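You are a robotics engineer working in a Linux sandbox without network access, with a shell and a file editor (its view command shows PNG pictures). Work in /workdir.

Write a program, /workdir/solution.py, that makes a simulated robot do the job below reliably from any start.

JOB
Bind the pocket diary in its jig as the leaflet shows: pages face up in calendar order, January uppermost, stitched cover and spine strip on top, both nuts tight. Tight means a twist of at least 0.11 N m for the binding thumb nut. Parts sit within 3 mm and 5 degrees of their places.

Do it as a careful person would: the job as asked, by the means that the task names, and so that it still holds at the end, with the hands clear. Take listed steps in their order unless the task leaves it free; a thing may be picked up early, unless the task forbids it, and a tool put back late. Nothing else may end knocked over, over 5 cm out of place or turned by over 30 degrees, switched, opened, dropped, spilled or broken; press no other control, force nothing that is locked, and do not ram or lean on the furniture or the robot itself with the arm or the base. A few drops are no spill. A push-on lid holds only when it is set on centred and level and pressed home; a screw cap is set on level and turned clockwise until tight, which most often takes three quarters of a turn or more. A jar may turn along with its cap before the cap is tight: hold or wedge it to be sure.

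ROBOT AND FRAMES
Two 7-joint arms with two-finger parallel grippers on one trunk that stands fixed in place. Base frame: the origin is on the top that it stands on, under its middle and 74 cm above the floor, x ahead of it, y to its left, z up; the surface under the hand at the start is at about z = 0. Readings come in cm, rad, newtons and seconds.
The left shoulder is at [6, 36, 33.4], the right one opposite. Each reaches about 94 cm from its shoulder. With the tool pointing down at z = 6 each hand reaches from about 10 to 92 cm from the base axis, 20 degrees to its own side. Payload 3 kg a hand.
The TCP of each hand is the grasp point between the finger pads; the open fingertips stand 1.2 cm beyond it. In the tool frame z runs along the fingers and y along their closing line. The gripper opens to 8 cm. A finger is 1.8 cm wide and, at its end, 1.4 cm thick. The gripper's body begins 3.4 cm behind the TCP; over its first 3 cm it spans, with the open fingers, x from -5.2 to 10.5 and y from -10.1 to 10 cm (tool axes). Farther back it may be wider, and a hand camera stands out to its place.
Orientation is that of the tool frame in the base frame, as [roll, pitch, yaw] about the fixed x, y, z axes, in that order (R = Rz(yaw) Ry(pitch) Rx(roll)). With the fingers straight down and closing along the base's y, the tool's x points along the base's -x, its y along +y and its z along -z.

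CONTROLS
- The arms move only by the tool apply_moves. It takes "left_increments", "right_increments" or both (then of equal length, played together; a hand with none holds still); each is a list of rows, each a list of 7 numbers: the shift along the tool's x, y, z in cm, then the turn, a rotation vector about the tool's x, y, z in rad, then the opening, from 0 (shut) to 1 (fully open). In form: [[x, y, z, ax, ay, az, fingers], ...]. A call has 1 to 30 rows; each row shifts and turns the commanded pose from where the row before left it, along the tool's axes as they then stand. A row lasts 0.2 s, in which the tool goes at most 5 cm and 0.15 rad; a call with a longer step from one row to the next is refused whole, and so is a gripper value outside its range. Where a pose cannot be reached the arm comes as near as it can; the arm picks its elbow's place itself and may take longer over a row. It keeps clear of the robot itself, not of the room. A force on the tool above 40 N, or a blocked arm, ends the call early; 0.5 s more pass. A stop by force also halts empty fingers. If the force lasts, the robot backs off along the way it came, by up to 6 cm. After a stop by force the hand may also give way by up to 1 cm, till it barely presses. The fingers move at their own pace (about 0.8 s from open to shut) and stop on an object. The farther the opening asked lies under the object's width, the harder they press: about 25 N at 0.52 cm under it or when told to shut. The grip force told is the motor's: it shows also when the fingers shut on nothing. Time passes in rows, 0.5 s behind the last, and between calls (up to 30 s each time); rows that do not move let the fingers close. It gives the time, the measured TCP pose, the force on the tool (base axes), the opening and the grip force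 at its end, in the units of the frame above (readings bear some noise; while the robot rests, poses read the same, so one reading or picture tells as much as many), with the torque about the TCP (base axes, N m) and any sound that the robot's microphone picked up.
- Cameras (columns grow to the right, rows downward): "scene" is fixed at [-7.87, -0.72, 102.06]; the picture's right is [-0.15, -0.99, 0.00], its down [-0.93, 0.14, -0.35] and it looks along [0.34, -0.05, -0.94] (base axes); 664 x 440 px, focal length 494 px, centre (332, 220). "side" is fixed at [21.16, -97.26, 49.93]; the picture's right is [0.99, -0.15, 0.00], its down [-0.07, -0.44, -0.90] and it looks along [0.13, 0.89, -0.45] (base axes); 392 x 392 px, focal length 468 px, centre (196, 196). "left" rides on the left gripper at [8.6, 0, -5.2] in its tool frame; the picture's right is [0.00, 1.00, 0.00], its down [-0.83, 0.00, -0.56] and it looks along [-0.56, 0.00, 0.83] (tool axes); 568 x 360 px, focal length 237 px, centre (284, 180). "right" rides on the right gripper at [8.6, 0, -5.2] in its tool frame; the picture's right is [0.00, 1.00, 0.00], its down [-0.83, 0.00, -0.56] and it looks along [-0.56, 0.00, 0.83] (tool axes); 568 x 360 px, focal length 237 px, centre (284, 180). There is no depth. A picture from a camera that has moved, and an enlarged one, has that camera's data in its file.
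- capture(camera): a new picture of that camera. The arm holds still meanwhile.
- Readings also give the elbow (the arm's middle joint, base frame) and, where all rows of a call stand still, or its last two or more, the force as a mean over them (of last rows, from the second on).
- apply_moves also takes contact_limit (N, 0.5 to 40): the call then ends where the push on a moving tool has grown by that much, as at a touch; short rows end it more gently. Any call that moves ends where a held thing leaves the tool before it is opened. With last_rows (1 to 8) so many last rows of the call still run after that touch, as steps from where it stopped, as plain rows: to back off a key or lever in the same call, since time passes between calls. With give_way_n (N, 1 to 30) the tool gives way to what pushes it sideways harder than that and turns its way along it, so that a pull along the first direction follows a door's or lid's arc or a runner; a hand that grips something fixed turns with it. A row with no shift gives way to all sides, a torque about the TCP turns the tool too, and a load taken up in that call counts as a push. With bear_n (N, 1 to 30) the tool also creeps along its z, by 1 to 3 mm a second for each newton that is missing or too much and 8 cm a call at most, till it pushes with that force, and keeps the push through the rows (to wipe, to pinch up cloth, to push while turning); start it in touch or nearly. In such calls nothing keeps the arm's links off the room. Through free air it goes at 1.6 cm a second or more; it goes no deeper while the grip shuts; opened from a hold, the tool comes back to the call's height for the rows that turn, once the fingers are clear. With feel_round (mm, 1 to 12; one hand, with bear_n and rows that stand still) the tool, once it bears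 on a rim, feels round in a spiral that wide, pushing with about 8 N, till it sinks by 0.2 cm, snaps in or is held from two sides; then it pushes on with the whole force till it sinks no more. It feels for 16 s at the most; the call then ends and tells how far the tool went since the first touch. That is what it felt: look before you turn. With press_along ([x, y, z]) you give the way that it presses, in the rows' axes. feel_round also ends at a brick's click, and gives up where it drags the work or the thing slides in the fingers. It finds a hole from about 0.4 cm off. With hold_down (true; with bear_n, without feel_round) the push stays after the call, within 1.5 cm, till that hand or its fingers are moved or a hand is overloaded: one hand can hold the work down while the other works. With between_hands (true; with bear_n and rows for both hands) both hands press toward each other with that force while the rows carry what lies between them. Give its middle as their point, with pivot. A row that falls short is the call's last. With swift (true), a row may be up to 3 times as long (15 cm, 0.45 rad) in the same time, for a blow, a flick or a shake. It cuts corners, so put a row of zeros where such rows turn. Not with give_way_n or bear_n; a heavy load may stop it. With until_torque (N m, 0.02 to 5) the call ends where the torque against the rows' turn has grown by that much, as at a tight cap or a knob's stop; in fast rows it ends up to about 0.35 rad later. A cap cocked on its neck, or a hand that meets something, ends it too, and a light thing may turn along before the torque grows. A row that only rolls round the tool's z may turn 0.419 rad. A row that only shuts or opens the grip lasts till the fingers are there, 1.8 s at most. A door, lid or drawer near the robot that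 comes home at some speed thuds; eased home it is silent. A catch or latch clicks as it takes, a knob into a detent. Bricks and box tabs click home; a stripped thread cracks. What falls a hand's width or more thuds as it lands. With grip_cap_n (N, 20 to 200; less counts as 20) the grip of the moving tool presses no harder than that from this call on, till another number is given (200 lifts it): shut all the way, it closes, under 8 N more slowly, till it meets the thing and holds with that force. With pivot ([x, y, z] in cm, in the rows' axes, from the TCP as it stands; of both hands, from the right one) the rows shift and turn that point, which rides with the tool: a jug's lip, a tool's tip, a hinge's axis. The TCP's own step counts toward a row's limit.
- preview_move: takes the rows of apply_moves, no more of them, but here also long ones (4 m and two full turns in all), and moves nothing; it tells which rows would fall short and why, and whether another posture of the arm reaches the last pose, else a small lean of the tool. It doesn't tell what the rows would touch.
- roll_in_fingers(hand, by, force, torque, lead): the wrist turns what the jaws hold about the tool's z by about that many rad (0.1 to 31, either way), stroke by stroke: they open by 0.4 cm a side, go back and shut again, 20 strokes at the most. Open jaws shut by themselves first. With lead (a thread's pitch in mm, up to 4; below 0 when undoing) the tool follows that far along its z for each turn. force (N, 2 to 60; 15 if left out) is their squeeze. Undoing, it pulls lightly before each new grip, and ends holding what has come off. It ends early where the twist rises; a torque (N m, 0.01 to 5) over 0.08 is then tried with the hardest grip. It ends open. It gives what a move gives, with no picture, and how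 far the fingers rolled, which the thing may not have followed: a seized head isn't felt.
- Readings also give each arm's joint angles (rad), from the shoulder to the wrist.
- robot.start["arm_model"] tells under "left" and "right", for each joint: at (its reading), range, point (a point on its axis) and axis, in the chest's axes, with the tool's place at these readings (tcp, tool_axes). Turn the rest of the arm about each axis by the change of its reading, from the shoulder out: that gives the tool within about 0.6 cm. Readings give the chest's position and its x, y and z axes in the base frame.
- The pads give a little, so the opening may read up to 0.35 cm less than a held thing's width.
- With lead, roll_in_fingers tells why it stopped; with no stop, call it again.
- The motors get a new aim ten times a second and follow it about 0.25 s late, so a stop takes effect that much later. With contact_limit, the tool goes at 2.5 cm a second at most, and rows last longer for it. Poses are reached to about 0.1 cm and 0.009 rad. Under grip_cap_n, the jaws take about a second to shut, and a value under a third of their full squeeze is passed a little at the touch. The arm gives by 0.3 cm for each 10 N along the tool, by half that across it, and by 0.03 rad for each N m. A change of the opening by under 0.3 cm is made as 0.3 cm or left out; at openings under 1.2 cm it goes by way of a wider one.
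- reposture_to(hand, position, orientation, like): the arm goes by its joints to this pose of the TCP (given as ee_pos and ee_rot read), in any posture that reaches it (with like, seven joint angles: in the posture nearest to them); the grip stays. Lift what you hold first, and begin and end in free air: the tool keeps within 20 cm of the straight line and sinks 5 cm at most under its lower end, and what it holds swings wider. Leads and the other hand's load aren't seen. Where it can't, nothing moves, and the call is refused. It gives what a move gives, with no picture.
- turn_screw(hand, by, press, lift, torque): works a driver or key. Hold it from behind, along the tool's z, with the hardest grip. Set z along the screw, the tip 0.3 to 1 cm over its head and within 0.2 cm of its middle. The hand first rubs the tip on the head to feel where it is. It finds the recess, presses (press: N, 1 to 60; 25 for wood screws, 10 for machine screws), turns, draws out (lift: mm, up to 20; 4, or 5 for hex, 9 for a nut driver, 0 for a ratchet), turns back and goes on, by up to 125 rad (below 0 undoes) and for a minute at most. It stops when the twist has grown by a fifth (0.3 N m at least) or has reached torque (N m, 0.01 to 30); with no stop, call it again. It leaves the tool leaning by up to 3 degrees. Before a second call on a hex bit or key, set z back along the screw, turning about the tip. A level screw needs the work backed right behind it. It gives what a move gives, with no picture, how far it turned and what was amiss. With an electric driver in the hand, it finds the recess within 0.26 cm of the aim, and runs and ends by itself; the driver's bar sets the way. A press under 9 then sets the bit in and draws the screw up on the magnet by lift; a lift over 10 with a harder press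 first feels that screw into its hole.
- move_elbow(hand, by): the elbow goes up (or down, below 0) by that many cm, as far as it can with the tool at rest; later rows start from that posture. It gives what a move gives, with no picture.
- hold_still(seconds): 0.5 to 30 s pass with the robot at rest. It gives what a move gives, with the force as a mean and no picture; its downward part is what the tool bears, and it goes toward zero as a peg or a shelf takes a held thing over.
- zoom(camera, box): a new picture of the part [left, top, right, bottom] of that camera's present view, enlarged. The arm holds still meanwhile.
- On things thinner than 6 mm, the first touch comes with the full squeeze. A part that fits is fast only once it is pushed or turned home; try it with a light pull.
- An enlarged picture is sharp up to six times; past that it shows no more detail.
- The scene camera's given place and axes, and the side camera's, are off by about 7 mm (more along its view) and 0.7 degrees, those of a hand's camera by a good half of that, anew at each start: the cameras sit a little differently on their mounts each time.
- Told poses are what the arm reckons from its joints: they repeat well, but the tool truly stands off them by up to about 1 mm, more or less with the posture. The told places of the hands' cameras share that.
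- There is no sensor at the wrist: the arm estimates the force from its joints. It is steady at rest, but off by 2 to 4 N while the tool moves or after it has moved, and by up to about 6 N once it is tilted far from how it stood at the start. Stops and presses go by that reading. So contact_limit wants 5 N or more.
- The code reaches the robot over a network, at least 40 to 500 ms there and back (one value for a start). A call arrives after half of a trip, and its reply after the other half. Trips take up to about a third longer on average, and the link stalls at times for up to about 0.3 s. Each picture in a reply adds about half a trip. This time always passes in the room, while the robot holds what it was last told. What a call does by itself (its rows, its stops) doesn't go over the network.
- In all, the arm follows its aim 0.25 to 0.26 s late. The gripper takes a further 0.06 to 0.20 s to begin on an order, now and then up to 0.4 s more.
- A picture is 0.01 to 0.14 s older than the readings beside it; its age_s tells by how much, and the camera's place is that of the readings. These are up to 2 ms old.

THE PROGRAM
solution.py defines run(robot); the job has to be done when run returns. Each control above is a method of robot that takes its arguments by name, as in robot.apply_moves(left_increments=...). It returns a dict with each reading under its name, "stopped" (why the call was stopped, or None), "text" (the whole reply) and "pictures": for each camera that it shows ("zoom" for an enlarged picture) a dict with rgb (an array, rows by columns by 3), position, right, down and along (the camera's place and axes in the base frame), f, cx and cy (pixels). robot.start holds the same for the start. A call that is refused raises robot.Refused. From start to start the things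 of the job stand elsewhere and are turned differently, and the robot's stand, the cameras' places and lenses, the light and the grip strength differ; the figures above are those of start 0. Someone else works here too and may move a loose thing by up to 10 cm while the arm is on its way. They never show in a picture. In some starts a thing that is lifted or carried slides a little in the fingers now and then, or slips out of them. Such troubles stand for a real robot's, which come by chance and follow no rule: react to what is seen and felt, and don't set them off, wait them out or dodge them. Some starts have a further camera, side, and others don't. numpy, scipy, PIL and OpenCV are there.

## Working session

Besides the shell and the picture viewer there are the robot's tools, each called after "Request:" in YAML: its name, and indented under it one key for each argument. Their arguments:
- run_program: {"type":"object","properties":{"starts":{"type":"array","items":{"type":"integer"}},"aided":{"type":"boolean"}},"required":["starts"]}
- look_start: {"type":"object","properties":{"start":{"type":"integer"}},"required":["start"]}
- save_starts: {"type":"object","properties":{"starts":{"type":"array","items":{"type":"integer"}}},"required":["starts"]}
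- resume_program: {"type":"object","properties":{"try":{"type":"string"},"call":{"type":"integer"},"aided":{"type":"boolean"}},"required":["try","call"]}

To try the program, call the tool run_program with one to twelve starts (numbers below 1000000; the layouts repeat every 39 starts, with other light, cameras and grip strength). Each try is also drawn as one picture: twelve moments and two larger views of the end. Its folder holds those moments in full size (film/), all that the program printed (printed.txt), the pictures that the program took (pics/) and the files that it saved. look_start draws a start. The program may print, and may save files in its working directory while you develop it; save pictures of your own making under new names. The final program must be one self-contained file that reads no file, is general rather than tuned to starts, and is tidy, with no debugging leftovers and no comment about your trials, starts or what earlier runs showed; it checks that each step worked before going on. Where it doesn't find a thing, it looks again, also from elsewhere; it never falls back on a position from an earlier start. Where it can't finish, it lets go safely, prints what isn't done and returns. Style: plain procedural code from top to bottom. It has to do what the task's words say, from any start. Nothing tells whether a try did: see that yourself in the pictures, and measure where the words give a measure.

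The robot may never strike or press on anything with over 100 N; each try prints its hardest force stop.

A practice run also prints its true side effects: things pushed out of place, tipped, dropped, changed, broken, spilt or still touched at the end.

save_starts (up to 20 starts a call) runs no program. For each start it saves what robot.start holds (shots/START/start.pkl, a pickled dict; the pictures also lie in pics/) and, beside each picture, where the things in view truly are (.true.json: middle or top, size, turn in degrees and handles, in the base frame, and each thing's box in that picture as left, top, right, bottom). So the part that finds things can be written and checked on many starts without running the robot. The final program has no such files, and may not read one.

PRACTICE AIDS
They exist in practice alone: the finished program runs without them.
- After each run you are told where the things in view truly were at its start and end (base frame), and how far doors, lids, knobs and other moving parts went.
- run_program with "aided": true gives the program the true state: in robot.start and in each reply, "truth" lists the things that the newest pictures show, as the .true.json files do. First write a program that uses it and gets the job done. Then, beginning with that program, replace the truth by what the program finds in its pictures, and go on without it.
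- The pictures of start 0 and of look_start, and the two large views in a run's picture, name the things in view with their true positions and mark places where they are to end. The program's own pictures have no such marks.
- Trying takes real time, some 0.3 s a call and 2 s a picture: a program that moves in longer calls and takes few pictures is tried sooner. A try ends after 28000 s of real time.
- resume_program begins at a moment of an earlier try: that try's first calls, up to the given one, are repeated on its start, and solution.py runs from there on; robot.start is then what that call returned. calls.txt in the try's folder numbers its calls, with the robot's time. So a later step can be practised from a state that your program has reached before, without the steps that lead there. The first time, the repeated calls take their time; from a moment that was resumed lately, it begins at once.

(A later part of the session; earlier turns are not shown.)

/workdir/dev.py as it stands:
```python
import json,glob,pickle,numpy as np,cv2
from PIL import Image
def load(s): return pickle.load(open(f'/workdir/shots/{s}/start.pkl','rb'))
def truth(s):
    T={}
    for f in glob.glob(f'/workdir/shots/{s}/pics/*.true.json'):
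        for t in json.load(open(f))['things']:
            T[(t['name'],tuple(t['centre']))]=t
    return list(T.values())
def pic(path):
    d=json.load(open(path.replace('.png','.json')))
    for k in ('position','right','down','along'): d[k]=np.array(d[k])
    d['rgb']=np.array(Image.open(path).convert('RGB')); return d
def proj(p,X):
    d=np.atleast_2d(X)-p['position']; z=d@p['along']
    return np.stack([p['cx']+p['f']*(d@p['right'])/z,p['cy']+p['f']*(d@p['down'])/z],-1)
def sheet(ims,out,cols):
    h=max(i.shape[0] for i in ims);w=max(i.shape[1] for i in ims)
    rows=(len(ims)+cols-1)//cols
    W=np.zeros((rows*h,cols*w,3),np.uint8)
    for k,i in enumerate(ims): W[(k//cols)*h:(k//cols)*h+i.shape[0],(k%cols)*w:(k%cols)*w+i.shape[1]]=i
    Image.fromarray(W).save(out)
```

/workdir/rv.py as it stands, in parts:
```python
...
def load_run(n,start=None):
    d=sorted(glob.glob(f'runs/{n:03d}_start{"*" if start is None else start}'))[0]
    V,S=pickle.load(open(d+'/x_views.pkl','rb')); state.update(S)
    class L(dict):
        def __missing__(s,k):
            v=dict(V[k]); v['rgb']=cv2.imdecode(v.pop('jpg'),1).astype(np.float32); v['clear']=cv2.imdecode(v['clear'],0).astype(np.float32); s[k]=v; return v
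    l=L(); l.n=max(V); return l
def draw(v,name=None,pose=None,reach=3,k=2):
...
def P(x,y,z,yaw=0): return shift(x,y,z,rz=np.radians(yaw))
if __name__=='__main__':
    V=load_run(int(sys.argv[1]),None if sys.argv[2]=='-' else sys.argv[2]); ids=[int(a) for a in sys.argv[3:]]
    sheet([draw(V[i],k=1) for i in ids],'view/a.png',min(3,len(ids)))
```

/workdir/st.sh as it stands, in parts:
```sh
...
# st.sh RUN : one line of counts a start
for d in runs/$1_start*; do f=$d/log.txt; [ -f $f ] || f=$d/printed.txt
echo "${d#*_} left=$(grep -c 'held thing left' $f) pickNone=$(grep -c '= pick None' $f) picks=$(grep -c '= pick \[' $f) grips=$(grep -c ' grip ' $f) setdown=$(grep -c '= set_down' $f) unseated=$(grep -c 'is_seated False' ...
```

Request:
run_program:
  starts: [233,234,235,236,237,238,239,240,241,242,243,244]
  aided: true

```text
start 233: the program ran to its end; ended at 144 s after 72 calls; force stops 0; side effects: none; picture: runs/060_start233/film.png
truly, at the start (base frame, cm): back cover middle [36.5, 15.8, 4.1], turned -105.0 degrees; purple page block middle [19.6, -20.9, 2.2], turned -93.0 degrees; orange page block middle [25.6, 28.2, 2.2], turned -105.0 degrees; blue page block middle [33.9, -12.7, 2.2], turned -93.0 degrees; yellow page block middle [23.2, 19.5, 2.2], turned -105.0 degrees; green page block middle [33.4, -21.7, 2.2], turned -93.0 degrees; pink page block middle [38.9, 24.6, 2.2], turned -105.0 degrees; stitched front cover middle [20.1, -12.0, 2.2], turned -93.0 degrees; spine strip middle [31.6, -35.4, 1.8], turned -73.0 degrees; binding thumb nut middle [43.1, -12.3, 0.6], turned 4.0 degrees; binding thumb nut middle [42.1, -4.9, 0.6], turned 92.0 degrees; leaflet middle [58.0, -2.4, 13.3], turned -94.0 degrees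; gathering board middle [31.0, 22.0, 1.0], turned -105.0 degrees; gathering board middle [26.7, -16.9, 1.0], turned -93.0 degrees
truly, at the end (base frame, cm): back cover middle [35.1, 10.5, 3.0], turned -105.0 degrees; purple page block middle [19.6, -20.9, 2.2], turned -93.0 degrees; orange page block middle [25.6, 28.2, 2.2], turned -105.0 degrees; blue page block middle [33.9, -12.7, 2.2], turned -93.0 degrees; yellow page block middle [23.2, 19.5, 2.2], turned -105.0 degrees; green page block middle [33.4, -21.7, 2.2], turned -93.0 degrees; pink page block middle [38.9, 24.6, 2.2], turned -105.0 degrees; stitched front cover middle [20.1, -12.0, 2.2], turned -93.0 degrees; spine strip middle [31.6, -35.4, 1.8], turned -73.0 degrees; binding thumb nut middle [43.1, -12.3, 0.6], turned 4.0 degrees; binding thumb nut middle [42.1, -4.9, 0.6], turned 92.0 degrees
Not finished: no hand reaches the back cover.

start 234: the program ran to its end; ended at 299 s after 159 calls; force stops 0; side effects: none; picture: runs/060_start234/film.png
truly, at the start (base frame, cm): back cover middle [37.4, 14.1, 4.1], turned -80.0 degrees; purple page block middle [22.3, -26.4, 2.2], turned -89.0 degrees; orange page block middle [22.2, 20.5, 2.2], turned -80.0 degrees; blue page block middle [35.9, -17.2, 2.2], turned -89.0 degrees; yellow page block middle [23.9, 11.6, 2.2], turned -80.0 degrees; green page block middle [36.1, -26.2, 2.2], turned -89.0 degrees; pink page block middle [35.8, 23.0, 2.2], turned -80.0 degrees; stitched front cover middle [22.1, -17.4, 2.2], turned -89.0 degrees; spine strip middle [37.3, -37.5, 1.8], turned -97.0 degrees; binding thumb nut middle [47.4, -21.9, 0.6], turned -172.0 degrees; binding thumb nut middle [38.3, -49.5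, 0.6], turned -27.0 degrees; leaflet middle [63.0, -0.4, 13.3], turned -98.0 degrees; gathering board middle [29.8, 17.2, 1.0], turned -80.0 degrees; cotton reel middle [67.6, -55.0, 2.8], turned -90.0 degrees; cotton reel middle [62.6, -62.0, 2.8], turned -90.0 degrees; strip rest middle [32.3, -36.9, 0.8], turned -97.0 degrees
truly, at the end (base frame, cm): back cover middle [31.6, -5.0, 4.7], turned -90.0 degrees; purple page block middle [31.6, -5.1, 3.1], turned -90.0 degrees; orange page block middle [28.3, 6.7, 0.6], turned -79.0 degrees; blue page block middle [35.9, -17.2, 2.2], turned -89.0 degrees; yellow page block middle [23.9, 11.7, 2.2], turned -79.0 degrees; green page block middle [36.1, -26.2, 2.2], turned -89.0 degrees; pink page block middle [35.8, 23.0, 2.2], turned -80.0 degrees; stitched front cover middle [22.1, -17.4, 2.2], turned -89.0 degrees; spine strip middle [37.3, -37.5, 1.8], turned -97.0 degrees; binding thumb nut middle [47.4, -21.9, 0.6], turned -172.0 degrees; binding thumb nut middle [38.3, -49.5, 0.6], turned -27.0 degrees; gathering board middle [29.8, 17.2, 1.0], turned -80.0 degrees; gathering board middle [29.1, -21.8, 1.0], turned -89.0 degrees; leaflet middle [63.0, -0.4, 13.3], turned -98.0 degrees
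Traceback (most recent call last):
  File "solution.py", line 1166, in run
    _run(_Robot(robot))
    ~~~~^^^^^^^^^^^^^^^
  File "solution.py", line 1077, in run
    stack(name)
    ~~~~~^^^^^^
  File "solution.py", line 1137, in g
    try: out = f(*a, **k)
               ~^^^^^^^^^
  File "solution.py", line 885, in stack
    take(name)
    ~~~~^^^^^^
  File "solution.py", line 788, in take
    lay = fetch(name)
  File "solution.py", line 1137, in g
    try: out = f(*a, **k)
               ~^^^^^^^^^
  File "solution.py", line 755, in fetch
    lay = pick(*how_nut_rests(view, pose)) if name == 'nut' else pick(name, pose, choices)
                                                                 ~~~~^^^^^^^^^^^^^^^^^^^^^
  File "solution.py", line 1137, in g
    try: out = f(*a, **k)
               ~^^^^^^^^^
  File "solution.py", line 691, in pick
    elif close_on(name, pose @ grip):
         ~~~~~~~~^^^^^^^^^^^^^^^^^^^
  File "solution.py", line 1180, in close_on
    if _D['miss'] >= MISSES: fingers(open_width(name)); raise_by(8); raise SystemError('misses')
                                                                     ^^^^^^^^^^^^^^^^^^^^^^^^^^^
SystemError: misses

start 235: the program ran to its end; ended at 180 s after 90 calls; force stops 0; side effects: none; picture: runs/060_start235/film.png
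truly, at the start (base frame, cm): back cover middle [33.9, 1.4, 4.1], turned -99.0 degrees; purple page block middle [22.1, -38.6, 2.2], turned -88.0 degrees; orange page block middle [21.7, 12.5, 2.2], turned -99.0 degrees; blue page block middle [35.6, -29.2, 2.2], turned -88.0 degrees; yellow page block middle [20.3, 3.6, 2.2], turned -99.0 degrees; green page block middle [35.9, -38.2, 2.2], turned -88.0 degrees; pink page block middle [35.3, 10.3, 2.2], turned -99.0 degrees; stitched front cover middle [21.8, -29.7, 2.2], turned -88.0 degrees; spine strip middle [27.3, -52.2, 1.8], turned -107.0 degrees; binding thumb nut middle [42.6, -15.8, 0.6], turned 33.0 degrees; binding thumb nut middle [20.8, -21.0, 0.6], turned 60.0 degrees; leaflet middle [60.0, -27.7, 13.3], turned -76.0 degrees; gathering board middle [28.9, -33.9, 1.0], turned -88.0 degrees; strip rest middle [22.5, -50.7, 0.8], turned -107.0 degrees; cotton reel middle [67.6, -65.0, 2.8], turned -90.0 degrees; gathering board middle [27.8, 6.9, 1.0], turned -99.0 degrees
truly, at the end (base frame, cm): back cover middle [33.7, -5.2, 2.5], turned -89.0 degrees; purple page block middle [22.1, -38.6, 2.2], turned -88.0 degrees; orange page block middle [21.7, 12.5, 2.2], turned -99.0 degrees; blue page block middle [35.6, -29.2, 2.2], turned -88.0 degrees; yellow page block middle [20.3, 3.6, 2.2], turned -99.0 degrees; green page block middle [35.9, -38.2, 2.2], turned -88.0 degrees; pink page block middle [35.3, 10.3, 2.2], turned -99.0 degrees; stitched front cover middle [21.8, -29.7, 2.2], turned -88.0 degrees; spine strip middle [27.3, -52.2, 1.8], turned -107.0 degrees; binding thumb nut middle [42.6, -15.8, 0.6], turned 33.0 degrees; binding thumb nut middle [20.8, -21.0, 0.6], turned 60.0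 degrees; gathering board middle [27.8, 6.9, 1.0], turned -99.0 degrees; gathering board middle [28.9, -33.9, 1.0], turned -88.0 degrees; leaflet middle [60.0, -27.7, 13.3], turned -76.0 degrees
Traceback (most recent call last):
  File "solution.py", line 1166, in run
    _run(_Robot(robot))
    ~~~~^^^^^^^^^^^^^^^
  File "solution.py", line 1074, in run
    stack(ORDER[0])
    ~~~~~^^^^^^^^^^
  File "solution.py", line 1137, in g
    try: out = f(*a, **k)
               ~^^^^^^^^^
  File "solution.py", line 885, in stack
    take(name)
    ~~~~^^^^^^
  File "solution.py", line 788, in take
    lay = fetch(name)
  File "solution.py", line 1137, in g
    try: out = f(*a, **k)
               ~^^^^^^^^^
  File "solution.py", line 755, in fetch
    lay = pick(*how_nut_rests(view, pose)) if name == 'nut' else pick(name, pose, choices)
                                                                 ~~~~^^^^^^^^^^^^^^^^^^^^^
  File "solution.py", line 1137, in g
    try: out = f(*a, **k)
               ~^^^^^^^^^
  File "solution.py", line 691, in pick
    elif close_on(name, pose @ grip):
         ~~~~~~~~^^^^^^^^^^^^^^^^^^^
  File "solution.py", line 1180, in close_on
    if _D['miss'] >= MISSES: fingers(open_width(name)); raise_by(8); raise SystemError('misses')
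                                                                     ^^^^^^^^^^^^^^^^^^^^^^^^^^^
SystemError: misses

start 236: the program ran to its end; ended at 330 s after 164 calls; force stops 0; side effects: none; picture: runs/060_start236/film.png
truly, at the start (base frame, cm): back cover middle [34.9, 12.9, 4.1], turned -67.0 degrees; purple page block middle [27.0, -27.1, 2.2], turned -94.0 degrees; orange page block middle [18.7, 15.9, 2.2], turned -67.0 degrees; blue page block middle [41.5, -19.1, 2.2], turned -94.0 degrees; yellow page block middle [22.2, 7.6, 2.2], turned -67.0 degrees; green page block middle [40.8, -28.1, 2.2], turned -94.0 degrees; pink page block middle [31.5, 21.2, 2.2], turned -67.0 degrees; stitched front cover middle [27.7, -18.1, 2.2], turned -94.0 degrees; spine strip middle [43.7, -41.2, 1.8], turned -81.0 degrees; binding thumb nut middle [6.2, -12.9, 0.6], turned 52.0 degrees; binding thumb nut middle [21.8, -36.8, 0.6], turned 53.0 degrees; leaflet middle [64.7, -14.1, 13.3], turned -89.0 degrees; strip rest middle [38.8, -42.0, 0.8], turned -81.0 degrees; cotton reel middle [67.6, -55.0, 2.8], turned -90.0 degrees; gathering board middle [34.2, -23.1, 1.0], turned -94.0 degrees
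truly, at the end (base frame, cm): back cover middle [31.6, -5.0, 4.7], turned -90.0 degrees; purple page block middle [31.6, -5.0, 3.1], turned -90.0 degrees; orange page block middle [29.5, 15.0, 1.8], turned -76.0 degrees; blue page block middle [41.5, -19.1, 2.2], turned -94.0 degrees; yellow page block middle [22.2, 7.6, 2.2], turned -67.0 degrees; green page block middle [40.8, -28.1, 2.2], turned -94.0 degrees; pink page block middle [31.4, 21.3, 2.2], turned -67.0 degrees; stitched front cover middle [27.7, -18.1, 2.2], turned -94.0 degrees; spine strip middle [43.7, -41.2, 1.8], turned -81.0 degrees; binding thumb nut middle [6.2, -12.9, 0.6], turned 52.0 degrees; binding thumb nut middle [21.8, -36.8, 0.6], turned 53.0 degrees; gathering board middle [26.8, 14.4, 1.0], turned -67.0 degrees; gathering board middle [34.2, -23.1, 1.0], turned -94.0 degrees
Traceback (most recent call last):
  File "solution.py", line 1166, in run
    _run(_Robot(robot))
    ~~~~^^^^^^^^^^^^^^^
  File "solution.py", line 1077, in run
    stack(name)
    ~~~~~^^^^^^
  File "solution.py", line 1137, in g
    try: out = f(*a, **k)
               ~^^^^^^^^^
  File "solution.py", line 885, in stack
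    take(name)
    ~~~~^^^^^^
  File "solution.py", line 788, in take
    lay = fetch(name)
  File "solution.py", line 1137, in g
    try: out = f(*a, **k)
               ~^^^^^^^^^
  File "solution.py", line 755, in fetch
    lay = pick(*how_nut_rests(view, pose)) if name == 'nut' else pick(name, pose, choices)
                                                                 ~~~~^^^^^^^^^^^^^^^^^^^^^
  File "solution.py", line 1137, in g
    try: out = f(*a, **k)
               ~^^^^^^^^^
  File "solution.py", line 691, in pick
    elif close_on(name, pose @ grip):
         ~~~~~~~~^^^^^^^^^^^^^^^^^^^
  File "solution.py", line 1180, in close_on
    if _D['miss'] >= MISSES: fingers(open_width(name)); raise_by(8); raise SystemError('misses')
                                                                     ^^^^^^^^^^^^^^^^^^^^^^^^^^^
SystemError: misses

start 237: the program ran to its end; ended at 213 s after 114 calls; force stops 0; side effects: none; picture: runs/060_start237/film.png
truly, at the start (base frame, cm): back cover middle [43.1, 32.8, 4.1], turned -84.0 degrees; purple page block middle [20.9, -8.9, 2.2], turned -86.0 degrees; orange page block middle [28.4, 40.4, 2.2], turned -84.0 degrees; blue page block middle [34.1, 0.9, 2.2], turned -86.0 degrees; yellow page block middle [29.3, 31.4, 2.2], turned -84.0 degrees; green page block middle [34.7, -8.0, 2.2], turned -86.0 degrees; pink page block middle [42.1, 41.8, 2.2], turned -84.0 degrees; stitched front cover middle [20.3, 0.0, 2.2], turned -86.0 degrees; spine strip middle [36.6, -18.0, 1.8], turned -90.0 degrees; binding thumb nut middle [15.8, 19.8, 0.6], turned -22.0 degrees; binding thumb nut middle [19.5, -24.8, 0.6], turned 144.0 degrees; leaflet middle [64.0, 12.5, 13.3], turned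 -85.0 degrees; gathering board middle [35.7, 36.6, 1.0], turned -84.0 degrees; gathering board middle [27.5, -4.0, 1.0], turned -86.0 degrees
truly, at the end (base frame, cm): back cover middle [31.6, 15.0, 4.7], turned -90.0 degrees; purple page block middle [27.8, -3.5, 2.0], turned -86.0 degrees; orange page block middle [28.4, 40.4, 2.2], turned -84.0 degrees; blue page block middle [34.1, 0.9, 2.2], turned -86.0 degrees; yellow page block middle [29.3, 31.4, 2.2], turned -84.0 degrees; green page block middle [34.6, -8.1, 2.2], turned -86.0 degrees; pink page block middle [42.1, 41.8, 2.2], turned -84.0 degrees; stitched front cover middle [20.3, 0.0, 2.2], turned -86.0 degrees; spine strip middle [36.6, -18.0, 1.8], turned -90.0 degrees; binding thumb nut middle [15.8, 19.8, 0.6], turned -22.0 degrees; binding thumb nut middle [19.5, -24.8, 0.6], turned 144.0 degrees; gathering board middle [27.5, -4.1, 1.0], turned -86.0 degrees; strip rest middle [31.6, -18.0, 0.8], turned -90.0 degrees; leaflet middle [64.0, 12.5, 13.3], turned -85.0 degrees; gathering board middle [35.7, 36.6, 1.0], turned -84.0 degrees
Traceback (most recent call last):
  File "solution.py", line 1166, in run
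    _run(_Robot(robot))
    ~~~~^^^^^^^^^^^^^^^
  File "solution.py", line 1077, in run
    stack(name)
    ~~~~~^^^^^^
  File "solution.py", line 1137, in g
    try: out = f(*a, **k)
               ~^^^^^^^^^
  File "solution.py", line 885, in stack
    take(name)
    ~~~~^^^^^^
  File "solution.py", line 788, in take
    lay = fetch(name)
  File "solution.py", line 1137, in g
    try: out = f(*a, **k)
               ~^^^^^^^^^
  File "solution.py", line 755, in fetch
    lay = pick(*how_nut_rests(view, pose)) if name == 'nut' else pick(name, pose, choices)
                                                                 ~~~~^^^^^^^^^^^^^^^^^^^^^
  File "solution.py", line 1137, in g
    try: out = f(*a, **k)
               ~^^^^^^^^^
  File "solution.py", line 691, in pick
    elif close_on(name, pose @ grip):
         ~~~~~~~~^^^^^^^^^^^^^^^^^^^
  File "solution.py", line 1180, in close_on
    if _D['miss'] >= MISSES: fingers(open_width(name)); raise_by(8); raise SystemError('misses')
                                                                     ^^^^^^^^^^^^^^^^^^^^^^^^^^^
SystemError: misses

start 238: the program ran to its end; ended at 741 s after 369 calls; force stops 1, the hardest at 40 N; side effects: none; picture: runs/060_start238/film.png
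truly, at the start (base frame, cm): back cover middle [34.5, 20.6, 4.1], turned -73.0 degrees; purple page block middle [28.2, -17.2, 2.2], turned -82.0 degrees; orange page block middle [18.6, 25.3, 2.2], turned -73.0 degrees; blue page block middle [40.6, -6.3, 2.2], turned -82.0 degrees; yellow page block middle [21.2, 16.6, 2.2], turned -73.0 degrees; green page block middle [41.8, -15.2, 2.2], turned -82.0 degrees; pink page block middle [31.8, 29.3, 2.2], turned -73.0 degrees; stitched front cover middle [26.9, -8.3, 2.2], turned -82.0 degrees; spine strip middle [36.7, -29.4, 1.8], turned -97.0 degrees; binding thumb nut middle [19.4, 3.8, 0.6], turned -41.0 degrees; binding thumb nut middle [9.4, -23.1, 0.6], turned -8.0 degrees; leaflet middle [66.0, 1.9, 13.3], turned -91.0 degrees; gathering board middle [34.4, -11.8, 1.0], turned -82.0 degrees; gathering board middle [26.5, 22.9, 1.0], turned -73.0 degrees
truly, at the end (base frame, cm): back cover middle [47.4, 31.3, 2.1], turned -104.0 degrees; purple page block middle [47.4, 31.3, 0.5], turned -104.0 degrees; orange page block middle [31.6, 5.0, 2.8], turned -90.0 degrees; blue page block middle [40.6, -6.3, 2.2], turned -82.0 degrees; yellow page block middle [21.2, 16.6, 2.2], turned -73.0 degrees; green page block middle [41.8, -15.2, 2.2], turned -82.0 degrees; pink page block middle [31.8, 29.3, 2.2], turned -73.0 degrees; stitched front cover middle [26.9, -8.3, 2.2], turned -82.0 degrees; spine strip middle [36.7, -29.4, 1.8], turned -97.0 degrees; binding thumb nut middle [19.4, 3.8, 0.6], turned -41.0 degrees; binding thumb nut middle [9.4, -23.1, 0.6], turned -8.0 degrees
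Not finished: the orange page block did not go into its place.

start 239: the program ran to its end; ended at 334 s after 241 calls; force stops 0; side effects: none; picture: runs/060_start239/film.png
truly, at the start (base frame, cm): back cover middle [33.9, 16.9, 4.1], turned -89.0 degrees; purple page block middle [25.7, -17.7, 2.2], turned -93.0 degrees; orange page block middle [20.0, 25.7, 2.2], turned -89.0 degrees; blue page block middle [39.9, -9.4, 2.2], turned -93.0 degrees; yellow page block middle [20.1, 16.7, 2.2], turned -89.0 degrees; green page block middle [39.5, -18.4, 2.2], turned -93.0 degrees; pink page block middle [33.8, 26.0, 2.2], turned -89.0 degrees; stitched front cover middle [26.2, -8.8, 2.2], turned -93.0 degrees; spine strip middle [38.4, -27.6, 1.8], turned -90.0 degrees; binding thumb nut middle [28.9, -35.1, 0.6], turned -67.0 degrees; binding thumb nut middle [12.6, -2.4, 0.6], turned -140.0 degrees; leaflet middle [63.5, -5.8, 13.3], turned -93.0 degrees; gathering board middle [32.8, -13.6, 1.0], turned -93.0 degrees; gathering board middle [26.9, 21.3, 1.0], turned -89.0 degrees
truly, at the end (base frame, cm): back cover middle [31.6, 5.8, 5.0], turned -92.0 degrees; purple page block middle [32.9, 4.5, 3.7], turned -62.0 degrees; orange page block middle [20.0, 25.7, 2.2], turned -89.0 degrees; blue page block middle [39.9, -9.4, 2.2], turned -93.0 degrees; yellow page block middle [20.1, 16.7, 2.2], turned -89.0 degrees; green page block middle [39.5, -18.4, 2.2], turned -93.0 degrees; pink page block middle [33.8, 26.0, 2.2], turned -89.0 degrees; stitched front cover middle [28.1, 4.8, 3.6], turned -90.0 degrees; spine strip middle [38.4, -27.6, 1.8], turned -90.0 degrees; binding thumb nut middle [28.9, -35.1, 0.6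], turned -67.0 degrees; binding thumb nut middle [12.6, -2.4, 0.6], turned -140.0 degrees
Not finished: there is no free place for the purple page block.

start 240: the program ran to its end; ended at 143 s after 69 calls; force stops 0; side effects: none; picture: runs/060_start240/film.png
truly, at the start (base frame, cm): back cover middle [44.4, 14.8, 4.1], turned -87.0 degrees; purple page block middle [18.4, -23.0, 2.2], turned -91.0 degrees; orange page block middle [30.2, 23.2, 2.2], turned -87.0 degrees; blue page block middle [32.4, -14.2, 2.2], turned -91.0 degrees; yellow page block middle [30.6, 14.2, 2.2], turned -87.0 degrees; green page block middle [32.2, -23.2, 2.2], turned -91.0 degrees; pink page block middle [44.0, 23.9, 2.2], turned -87.0 degrees; stitched front cover middle [18.6, -14.0, 2.2], turned -91.0 degrees; spine strip middle [36.6, -33.0, 1.8], turned -90.0 degrees; binding thumb nut middle [16.9, -33.8, 0.6], turned -76.0 degrees; binding thumb nut middle [45.4, 0.9, 0.6], turned 28.0 degrees; leaflet middle [62.7, -5.0, 13.3], turned -89.0 degrees; gathering board middle [37.3, 19.0, 1.0], turned -87.0 degrees; gathering board middle [25.4, -18.6, 1.0], turned -91.0 degrees; strip rest middle [31.6, -33.0, 0.8], turned -90.0 degrees
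truly, at the end (base frame, cm): back cover middle [34.5, 9.7, 2.8], turned 87.0 degrees; purple page block middle [18.4, -23.0, 2.2], turned -91.0 degrees; orange page block middle [30.2, 23.2, 2.2], turned -87.0 degrees; blue page block middle [32.4, -14.2, 2.2], turned -91.0 degrees; yellow page block middle [30.6, 14.2, 2.2], turned -87.0 degrees; green page block middle [32.2, -23.2, 2.2], turned -91.0 degrees; pink page block middle [44.0, 23.9, 2.2], turned -87.0 degrees; stitched front cover middle [18.6, -14.0, 2.2], turned -91.0 degrees; spine strip middle [36.6, -33.0, 1.8], turned -90.0 degrees; binding thumb nut middle [16.9, -33.8, 0.6], turned -76.0 degrees; binding thumb nut middle [45.4, 0.9, 0.6], turned 28.0 degrees
Not finished: no hand reaches the back cover.

start 241: the program ran to its end; ended at 597 s after 548 calls; force stops 1, the hardest at 40 N; side effects: none; picture: runs/060_start241/film.png
truly, at the start (base frame, cm): back cover middle [41.9, 24.4, 4.1], turned -74.0 degrees; purple page block middle [26.5, -16.5, 2.2], turned -94.0 degrees; orange page block middle [26.1, 29.3, 2.2], turned -74.0 degrees; blue page block middle [40.9, -8.4, 2.2], turned -94.0 degrees; yellow page block middle [28.6, 20.7, 2.2], turned -74.0 degrees; green page block middle [40.3, -17.4, 2.2], turned -94.0 degrees; pink page block middle [39.4, 33.1, 2.2], turned -74.0 degrees; stitched front cover middle [27.2, -7.5, 2.2], turned -94.0 degrees; spine strip middle [37.9, -29.7, 1.8], turned -55.0 degrees; binding thumb nut middle [27.6, -36.2, 1.2], turned 49.0 degrees; binding thumb nut middle [17.7, -8.9, 0.6], turned 144.0 degrees; leaflet middle [62.3, -1.8, 13.3], turned -97.0 degrees; gathering board middle [34.0, 26.9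, 1.0], turned -74.0 degrees; gathering board middle [33.7, -12.5, 1.0], turned -94.0 degrees
truly, at the end (base frame, cm): back cover middle [31.6, 5.0, 4.7], turned -90.0 degrees; purple page block middle [46.0, 14.0, 0.5], turned -90.0 degrees; orange page block middle [26.1, 29.3, 2.2], turned -74.0 degrees; blue page block middle [40.9, -8.4, 2.2], turned -94.0 degrees; yellow page block middle [28.6, 20.7, 2.2], turned -74.0 degrees; green page block middle [40.3, -17.4, 2.2], turned -94.0 degrees; pink page block middle [39.4, 33.1, 2.2], turned -74.0 degrees; stitched front cover middle [44.1, 14.1, 0.2], turned -89.0 degrees; spine strip middle [37.9, -29.7, 1.8], turned -55.0 degrees; binding thumb nut middle [27.6, -36.2, 1.2], turned 49.0 degrees; binding thumb nut middle [17.7, -8.9, 0.6], turned 144.0 degrees
Not finished: the purple page block did not go into its place.

start 242: the program ran to its end; ended at 176 s after 95 calls; force stops 0; side effects: none; picture: runs/060_start242/film.png
truly, at the start (base frame, cm): back cover middle [39.0, 23.4, 4.1], turned -76.0 degrees; purple page block middle [16.4, -14.9, 2.2], turned -94.0 degrees; orange page block middle [23.4, 28.8, 2.2], turned -76.0 degrees; blue page block middle [30.8, -6.9, 2.2], turned -94.0 degrees; yellow page block middle [25.6, 20.1, 2.2], turned -76.0 degrees; green page block middle [30.2, -15.8, 2.2], turned -94.0 degrees; pink page block middle [36.8, 32.2, 2.2], turned -76.0 degrees; stitched front cover middle [17.0, -6.0, 2.2], turned -94.0 degrees; spine strip middle [31.8, -27.3, 1.8], turned -88.0 degrees; binding thumb nut middle [28.8, -37.3, 0.6], turned 132.0 degrees; binding thumb nut middle [23.7, -33.6, 0.6], turned 136.0 degrees; leaflet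 middle [60.3, 14.1, 13.3], turned -90.0 degrees; gathering board middle [31.2, 26.1, 1.0], turned -76.0 degrees
truly, at the end (base frame, cm): back cover middle [31.6, 5.0, 4.7], turned -90.0 degrees; purple page block middle [29.9, -0.6, 2.0], turned -94.0 degrees; orange page block middle [23.4, 28.8, 2.2], turned -76.0 degrees; blue page block middle [30.8, -6.9, 2.2], turned -94.0 degrees; yellow page block middle [25.6, 20.1, 2.2], turned -76.0 degrees; green page block middle [30.2, -15.8, 2.2], turned -94.0 degrees; pink page block middle [36.8, 32.2, 2.2], turned -76.0 degrees; stitched front cover middle [17.0, -6.0, 2.2], turned -94.0 degrees; spine strip middle [31.8, -27.3, 1.8], turned -88.0 degrees; binding thumb nut middle [28.8, -37.3, 0.6], turned 132.0 degrees; binding thumb nut middle [23.7, -33.6, 0.6], turned 136.0 degrees
Not finished: no hand reaches the purple page block.

start 243: the program ran to its end; ended at 214 s after 116 calls; force stops 0; side effects: none; picture: runs/060_start243/film.png
truly, at the start (base frame, cm): back cover middle [37.1, 17.1, 4.1], turned -88.0 degrees; purple page block middle [25.5, -19.2, 2.2], turned -89.0 degrees; orange page block middle [22.9, 25.6, 2.2], turned -88.0 degrees; blue page block middle [39.2, -10.0, 2.2], turned -89.0 degrees; yellow page block middle [23.3, 16.6, 2.2], turned -88.0 degrees; green page block middle [39.3, -19.0, 2.2], turned -89.0 degrees; pink page block middle [36.7, 26.1, 2.2], turned -88.0 degrees; stitched front cover middle [25.4, -10.2, 2.2], turned -89.0 degrees; spine strip middle [36.6, -28.0, 1.8], turned -90.0 degrees; binding thumb nut middle [37.0, -35.1, 0.6], turned -135.0 degrees; binding thumb nut middle [14.8, -4.3, 0.6], turned 107.0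 degrees; leaflet middle [59.5, 3.0, 13.3], turned -93.0 degrees; gathering board middle [32.4, -14.6, 1.0], turned -89.0 degrees
truly, at the end (base frame, cm): back cover middle [31.6, 5.0, 4.7], turned -90.0 degrees; purple page block middle [30.0, -1.7, 1.0], turned -90.0 degrees; orange page block middle [22.9, 25.6, 2.2], turned -88.0 degrees; blue page block middle [39.1, -10.0, 2.2], turned -89.0 degrees; yellow page block middle [23.3, 16.6, 2.2], turned -88.0 degrees; green page block middle [39.3, -19.0, 2.2], turned -89.0 degrees; pink page block middle [36.7, 26.1, 2.2], turned -88.0 degrees; stitched front cover middle [25.8, -7.0, 1.6], turned -89.0 degrees; spine strip middle [36.6, -28.0, 1.8], turned -90.0 degrees; binding thumb nut middle [37.0, -35.1, 0.6], turned -135.0 degrees; binding thumb nut middle [14.8, -4.3, 0.6], turned 107.0 degrees; gathering board middle [32.3, -14.7, 1.0], turned -89.0 degrees; gathering board middle [30.0, 21.3, 1.0], turned -88.0 degrees; strip rest middle [31.6, -28.0, 0.8], turned -90.0 degrees; leaflet middle [59.5, 3.0, 13.3], turned -93.0 degrees
Traceback (most recent call last):
  File "solution.py", line 1166, in run
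    _run(_Robot(robot))
    ~~~~^^^^^^^^^^^^^^^
  File "solution.py", line 1077, in run
    stack(name)
    ~~~~~^^^^^^
  File "solution.py", line 1137, in g
    try: out = f(*a, **k)
               ~^^^^^^^^^
  File "solution.py", line 885, in stack
    take(name)
    ~~~~^^^^^^
  File "solution.py", line 788, in take
    lay = fetch(name)
  File "solution.py", line 1137, in g
    try: out = f(*a, **k)
               ~^^^^^^^^^
  File "solution.py", line 755, in fetch
    lay = pick(*how_nut_rests(view, pose)) if name == 'nut' else pick(name, pose, choices)
                                                                 ~~~~^^^^^^^^^^^^^^^^^^^^^
  File "solution.py", line 1137, in g
    try: out = f(*a, **k)
               ~^^^^^^^^^
  File "solution.py", line 691, in pick
    elif close_on(name, pose @ grip):
         ~~~~~~~~^^^^^^^^^^^^^^^^^^^
  File "solution.py", line 1180, in close_on
    if _D['miss'] >= MISSES: fingers(open_width(name)); raise_by(8); raise SystemError('misses')
                                                                     ^^^^^^^^^^^^^^^^^^^^^^^^^^^
SystemError: misses

start 244: the program ran to its end; ended at 489 s after 252 calls; force stops 0; side effects: none; picture: runs/060_start244/film.png
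truly, at the start (base frame, cm): back cover middle [35.2, 13.8, 4.1], turned -82.0 degrees; purple page block middle [24.7, -28.0, 2.2], turned -91.0 degrees; orange page block middle [20.3, 20.8, 2.2], turned -82.0 degrees; blue page block middle [38.7, -19.3, 2.2], turned -91.0 degrees; yellow page block middle [21.5, 11.9, 2.2], turned -82.0 degrees; green page block middle [38.5, -28.3, 2.2], turned -91.0 degrees; pink page block middle [33.9, 22.7, 2.2], turned -82.0 degrees; stitched front cover middle [24.9, -19.1, 2.2], turned -91.0 degrees; spine strip middle [42.7, -39.1, 1.8], turned -97.0 degrees; binding thumb nut middle [22.3, -35.5, 0.6], turned -120.0 degrees; binding thumb nut middle [12.9, -1.6, 0.6], turned -108.0 degrees; leaflet middle [61.9, -7.5, 13.3], turned -96.0 degrees; gathering board middle [31.7, -23.7, 1.0], turned -91.0 degrees; gathering board middle [27.7, 17.2, 1.0], turned -82.0 degrees; strip rest middle [37.8, -38.5, 0.8], turned -97.0 degrees
truly, at the end (base frame, cm): back cover middle [31.6, -5.0, 4.7], turned -90.0 degrees; purple page block middle [31.7, -5.0, 3.1], turned -90.0 degrees; orange page block middle [31.6, -5.0, 3.5], turned -90.0 degrees; blue page block middle [31.7, -5.1, 3.9], turned -90.0 degrees; yellow page block middle [29.6, 1.6, 1.1], turned -99.0 degrees; green page block middle [38.5, -28.4, 2.2], turned -91.0 degrees; pink page block middle [33.9, 22.7, 2.2], turned -82.0 degrees; stitched front cover middle [24.9, -19.1, 2.2], turned -91.0 degrees; spine strip middle [42.7, -39.1, 1.8], turned -97.0 degrees; binding thumb nut middle [12.9, -1.6, 0.6], turned -108.0 degrees; gathering board middle [27.7, 17.2, 1.0], turned -82.0 degrees; gathering board middle [31.7, -23.8, 1.0], turned -91.0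 degrees; leaflet middle [61.9, -7.5, 13.3], turned -96.0 degrees; strip rest middle [37.8, -38.5, 0.8], turned -97.0 degrees
Traceback (most recent call last):
  File "solution.py", line 1166, in run
    _run(_Robot(robot))
    ~~~~^^^^^^^^^^^^^^^
  File "solution.py", line 1077, in run
    stack(name)
    ~~~~~^^^^^^
  File "solution.py", line 1137, in g
    try: out = f(*a, **k)
               ~^^^^^^^^^
  File "solution.py", line 885, in stack
    take(name)
    ~~~~^^^^^^
  File "solution.py", line 788, in take
    lay = fetch(name)
  File "solution.py", line 1137, in g
    try: out = f(*a, **k)
               ~^^^^^^^^^
  File "solution.py", line 755, in fetch
    lay = pick(*how_nut_rests(view, pose)) if name == 'nut' else pick(name, pose, choices)
                                                                 ~~~~^^^^^^^^^^^^^^^^^^^^^
  File "solution.py", line 1137, in g
    try: out = f(*a, **k)
               ~^^^^^^^^^
  File "solution.py", line 691, in pick
    elif close_on(name, pose @ grip):
         ~~~~~~~~^^^^^^^^^^^^^^^^^^^
  File "solution.py", line 1180, in close_on
    if _D['miss'] >= MISSES: fingers(open_width(name)); raise_by(8); raise SystemError('misses')
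                                                                     ^^^^^^^^^^^^^^^^^^^^^^^^^^^
SystemError: misses
```

```bash
cd /workdir && for d in runs/060_start*; do echo "== ${d#*_}"; grep -E 'DROP|is_seated True' $d/log.txt | sed 's/  */ /g; s/page block//' | cut -c1-130; done; cat > t48.py <<'EOF'
import re,glob,sys
exec(open('rv.py').read().split("if __name__")[0])
run=int(sys.argv[1]); ims=[]
for d in sorted(glob.glob(f'runs/{run:03d}_start*')):
    s=d.split('start')[1]; V=load_run(run,s)
    calls=[int(c) for c in re.findall(r'c(\d+) +DROP',open(d+'/log.txt').read())]
    ids=[k for k in range(2,V.n) if V[k]['name']=='scene' and V[k+1]['name']!='scene' and (V[k+1]['tool'][2,3]<11.5) and abs(V[k+1]['tool'][1,3])<60][:len(calls)+2]
    for k in ids:
        if V[k-1]['name']=='scene': continue
        im=draw(V[k+1],k=1); cv2.putText(im,s,(80,22),0,.8,(255,255,0),2); ims.append(cv2.resize(im,None,fx=.7,fy=.7,interpolation=cv2.INTER_AREA))
sheet(ims,'view/a.png',5)
EOF
python3 t48.py 60
```

```text
== start233
102s c55 DROP back cover [31.53 7.91 10.56 y-7.6 l0.1] [ 8.49 10.51] [0.0, 6.0] yaw -15.0 tilt 21
== start234
104s c64 = is_seated True
129s c78 DROP purple  [30.12 -12.11 10.47 y0.7 l15.0] [ 1.06 -17.49] [2.4, 2.8] yaw 0.0 tilt 0
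186s c110 = is_seated True
227s c127 DROP orange  [30.80 -1.89 10.44 y1.1 l0.2] [-3.34 11.71] [0.0, 1.2] yaw 11.0 tilt 8
== start235
96s c55 DROP back cover [31.95 -12.20 10.44 y-1.9 l0.1] [2.07 9.78] [0.0, 4.9] yaw 1.0 tilt 6
== start236
113s c66 = is_seated True
141s c80 DROP purple  [31.71 -5.15 10.25 y-0.1 l0.5] [-0.08 -1.03] [2.9, 3.7] yaw 0.0 tilt 4
198s c109 = is_seated True
240s c126 DROP orange  [29.21 1.91 10.53 y7.8 l0.2] [-2.08 20.07] [0.6, 3.1] yaw 14.0 tilt 21
== start237
94s c64 = is_seated True
119s c78 DROP purple  [29.73 9.06 10.41 y0.8 l0.0] [ -3.74 -18.48] [0.6, 3.4] yaw 4.0 tilt 26
== start238
109s c64 = is_seated True
150s c81 DROP purple  [30.37 -2.49 10.43 y2.6 l0.1] [ -0.43 -21.96] [2.0, 2.4] yaw 5.0 tilt 0
205s c110 = is_seated True
233s c124 DROP orange  [31.94 4.92 10.27 y-0.4 l27.8] [-0.23 -0.16] [3.3, 7.3] yaw 0.0 tilt 43
== start239
98s c71 = is_seated True
136s c88 DROP purple  [31.54 5.01 10.57 y0.1 l0.5] [ -2.34 -14.1 ] [2.3, 2.7] yaw -1.0 tilt 0
== start240
112s c58 DROP back cover [31.80 0.01 10.26 y0.3 l0.4] [2.79 9.69] [-0.2, 5.8] yaw 177.0 tilt 92
== start241
98s c64 = is_seated True
137s c81 DROP purple  [31.67 5.04 10.40 y-0.2 l0.4] [ -2.46 -12.01] [2.3, 2.7] yaw -2.0 tilt 0
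== start242
98s c68 = is_seated True
138s c85 DROP purple  [31.62 5.13 10.17 y-0.3 l0.5] [-1.73 -5.67] [0.0, 4.0] yaw -4.0 tilt 42
== start243
97s c64 = is_seated True
136s c81 DROP purple  [31.53 4.91 10.25 y-0.3 l0.4] [-1.59 -6.75] [0.0, 1.9] yaw 1.0 tilt 16
== start244
105s c64 = is_seated True
132s c78 DROP purple  [31.84 -5.03 10.24 y-0.2 l15.0] [-0.03 -2.26] [2.9, 3.8] yaw 0.0 tilt 5
186s c107 = is_seated True
228s c124 DROP orange  [29.85 1.43 10.42 y1.4 l15.1] [-2.23 16.74] [2.0, 2.9] yaw 4.0 tilt 3
284s c155 = is_seated True
308s c169 DROP blue  [31.65 -5.02 10.15 y-0.5 l0.2] [ 1.47 -8.16] [0.6, 1.4] yaw 180.0 tilt 175
372s c203 = is_seated True
420s c220 DROP yellow  [31.61 -5.01 10.28 y-0.4 l0.1] [-2.03 6.64] [0.0, 2.1] yaw -9.0 tilt 14
```

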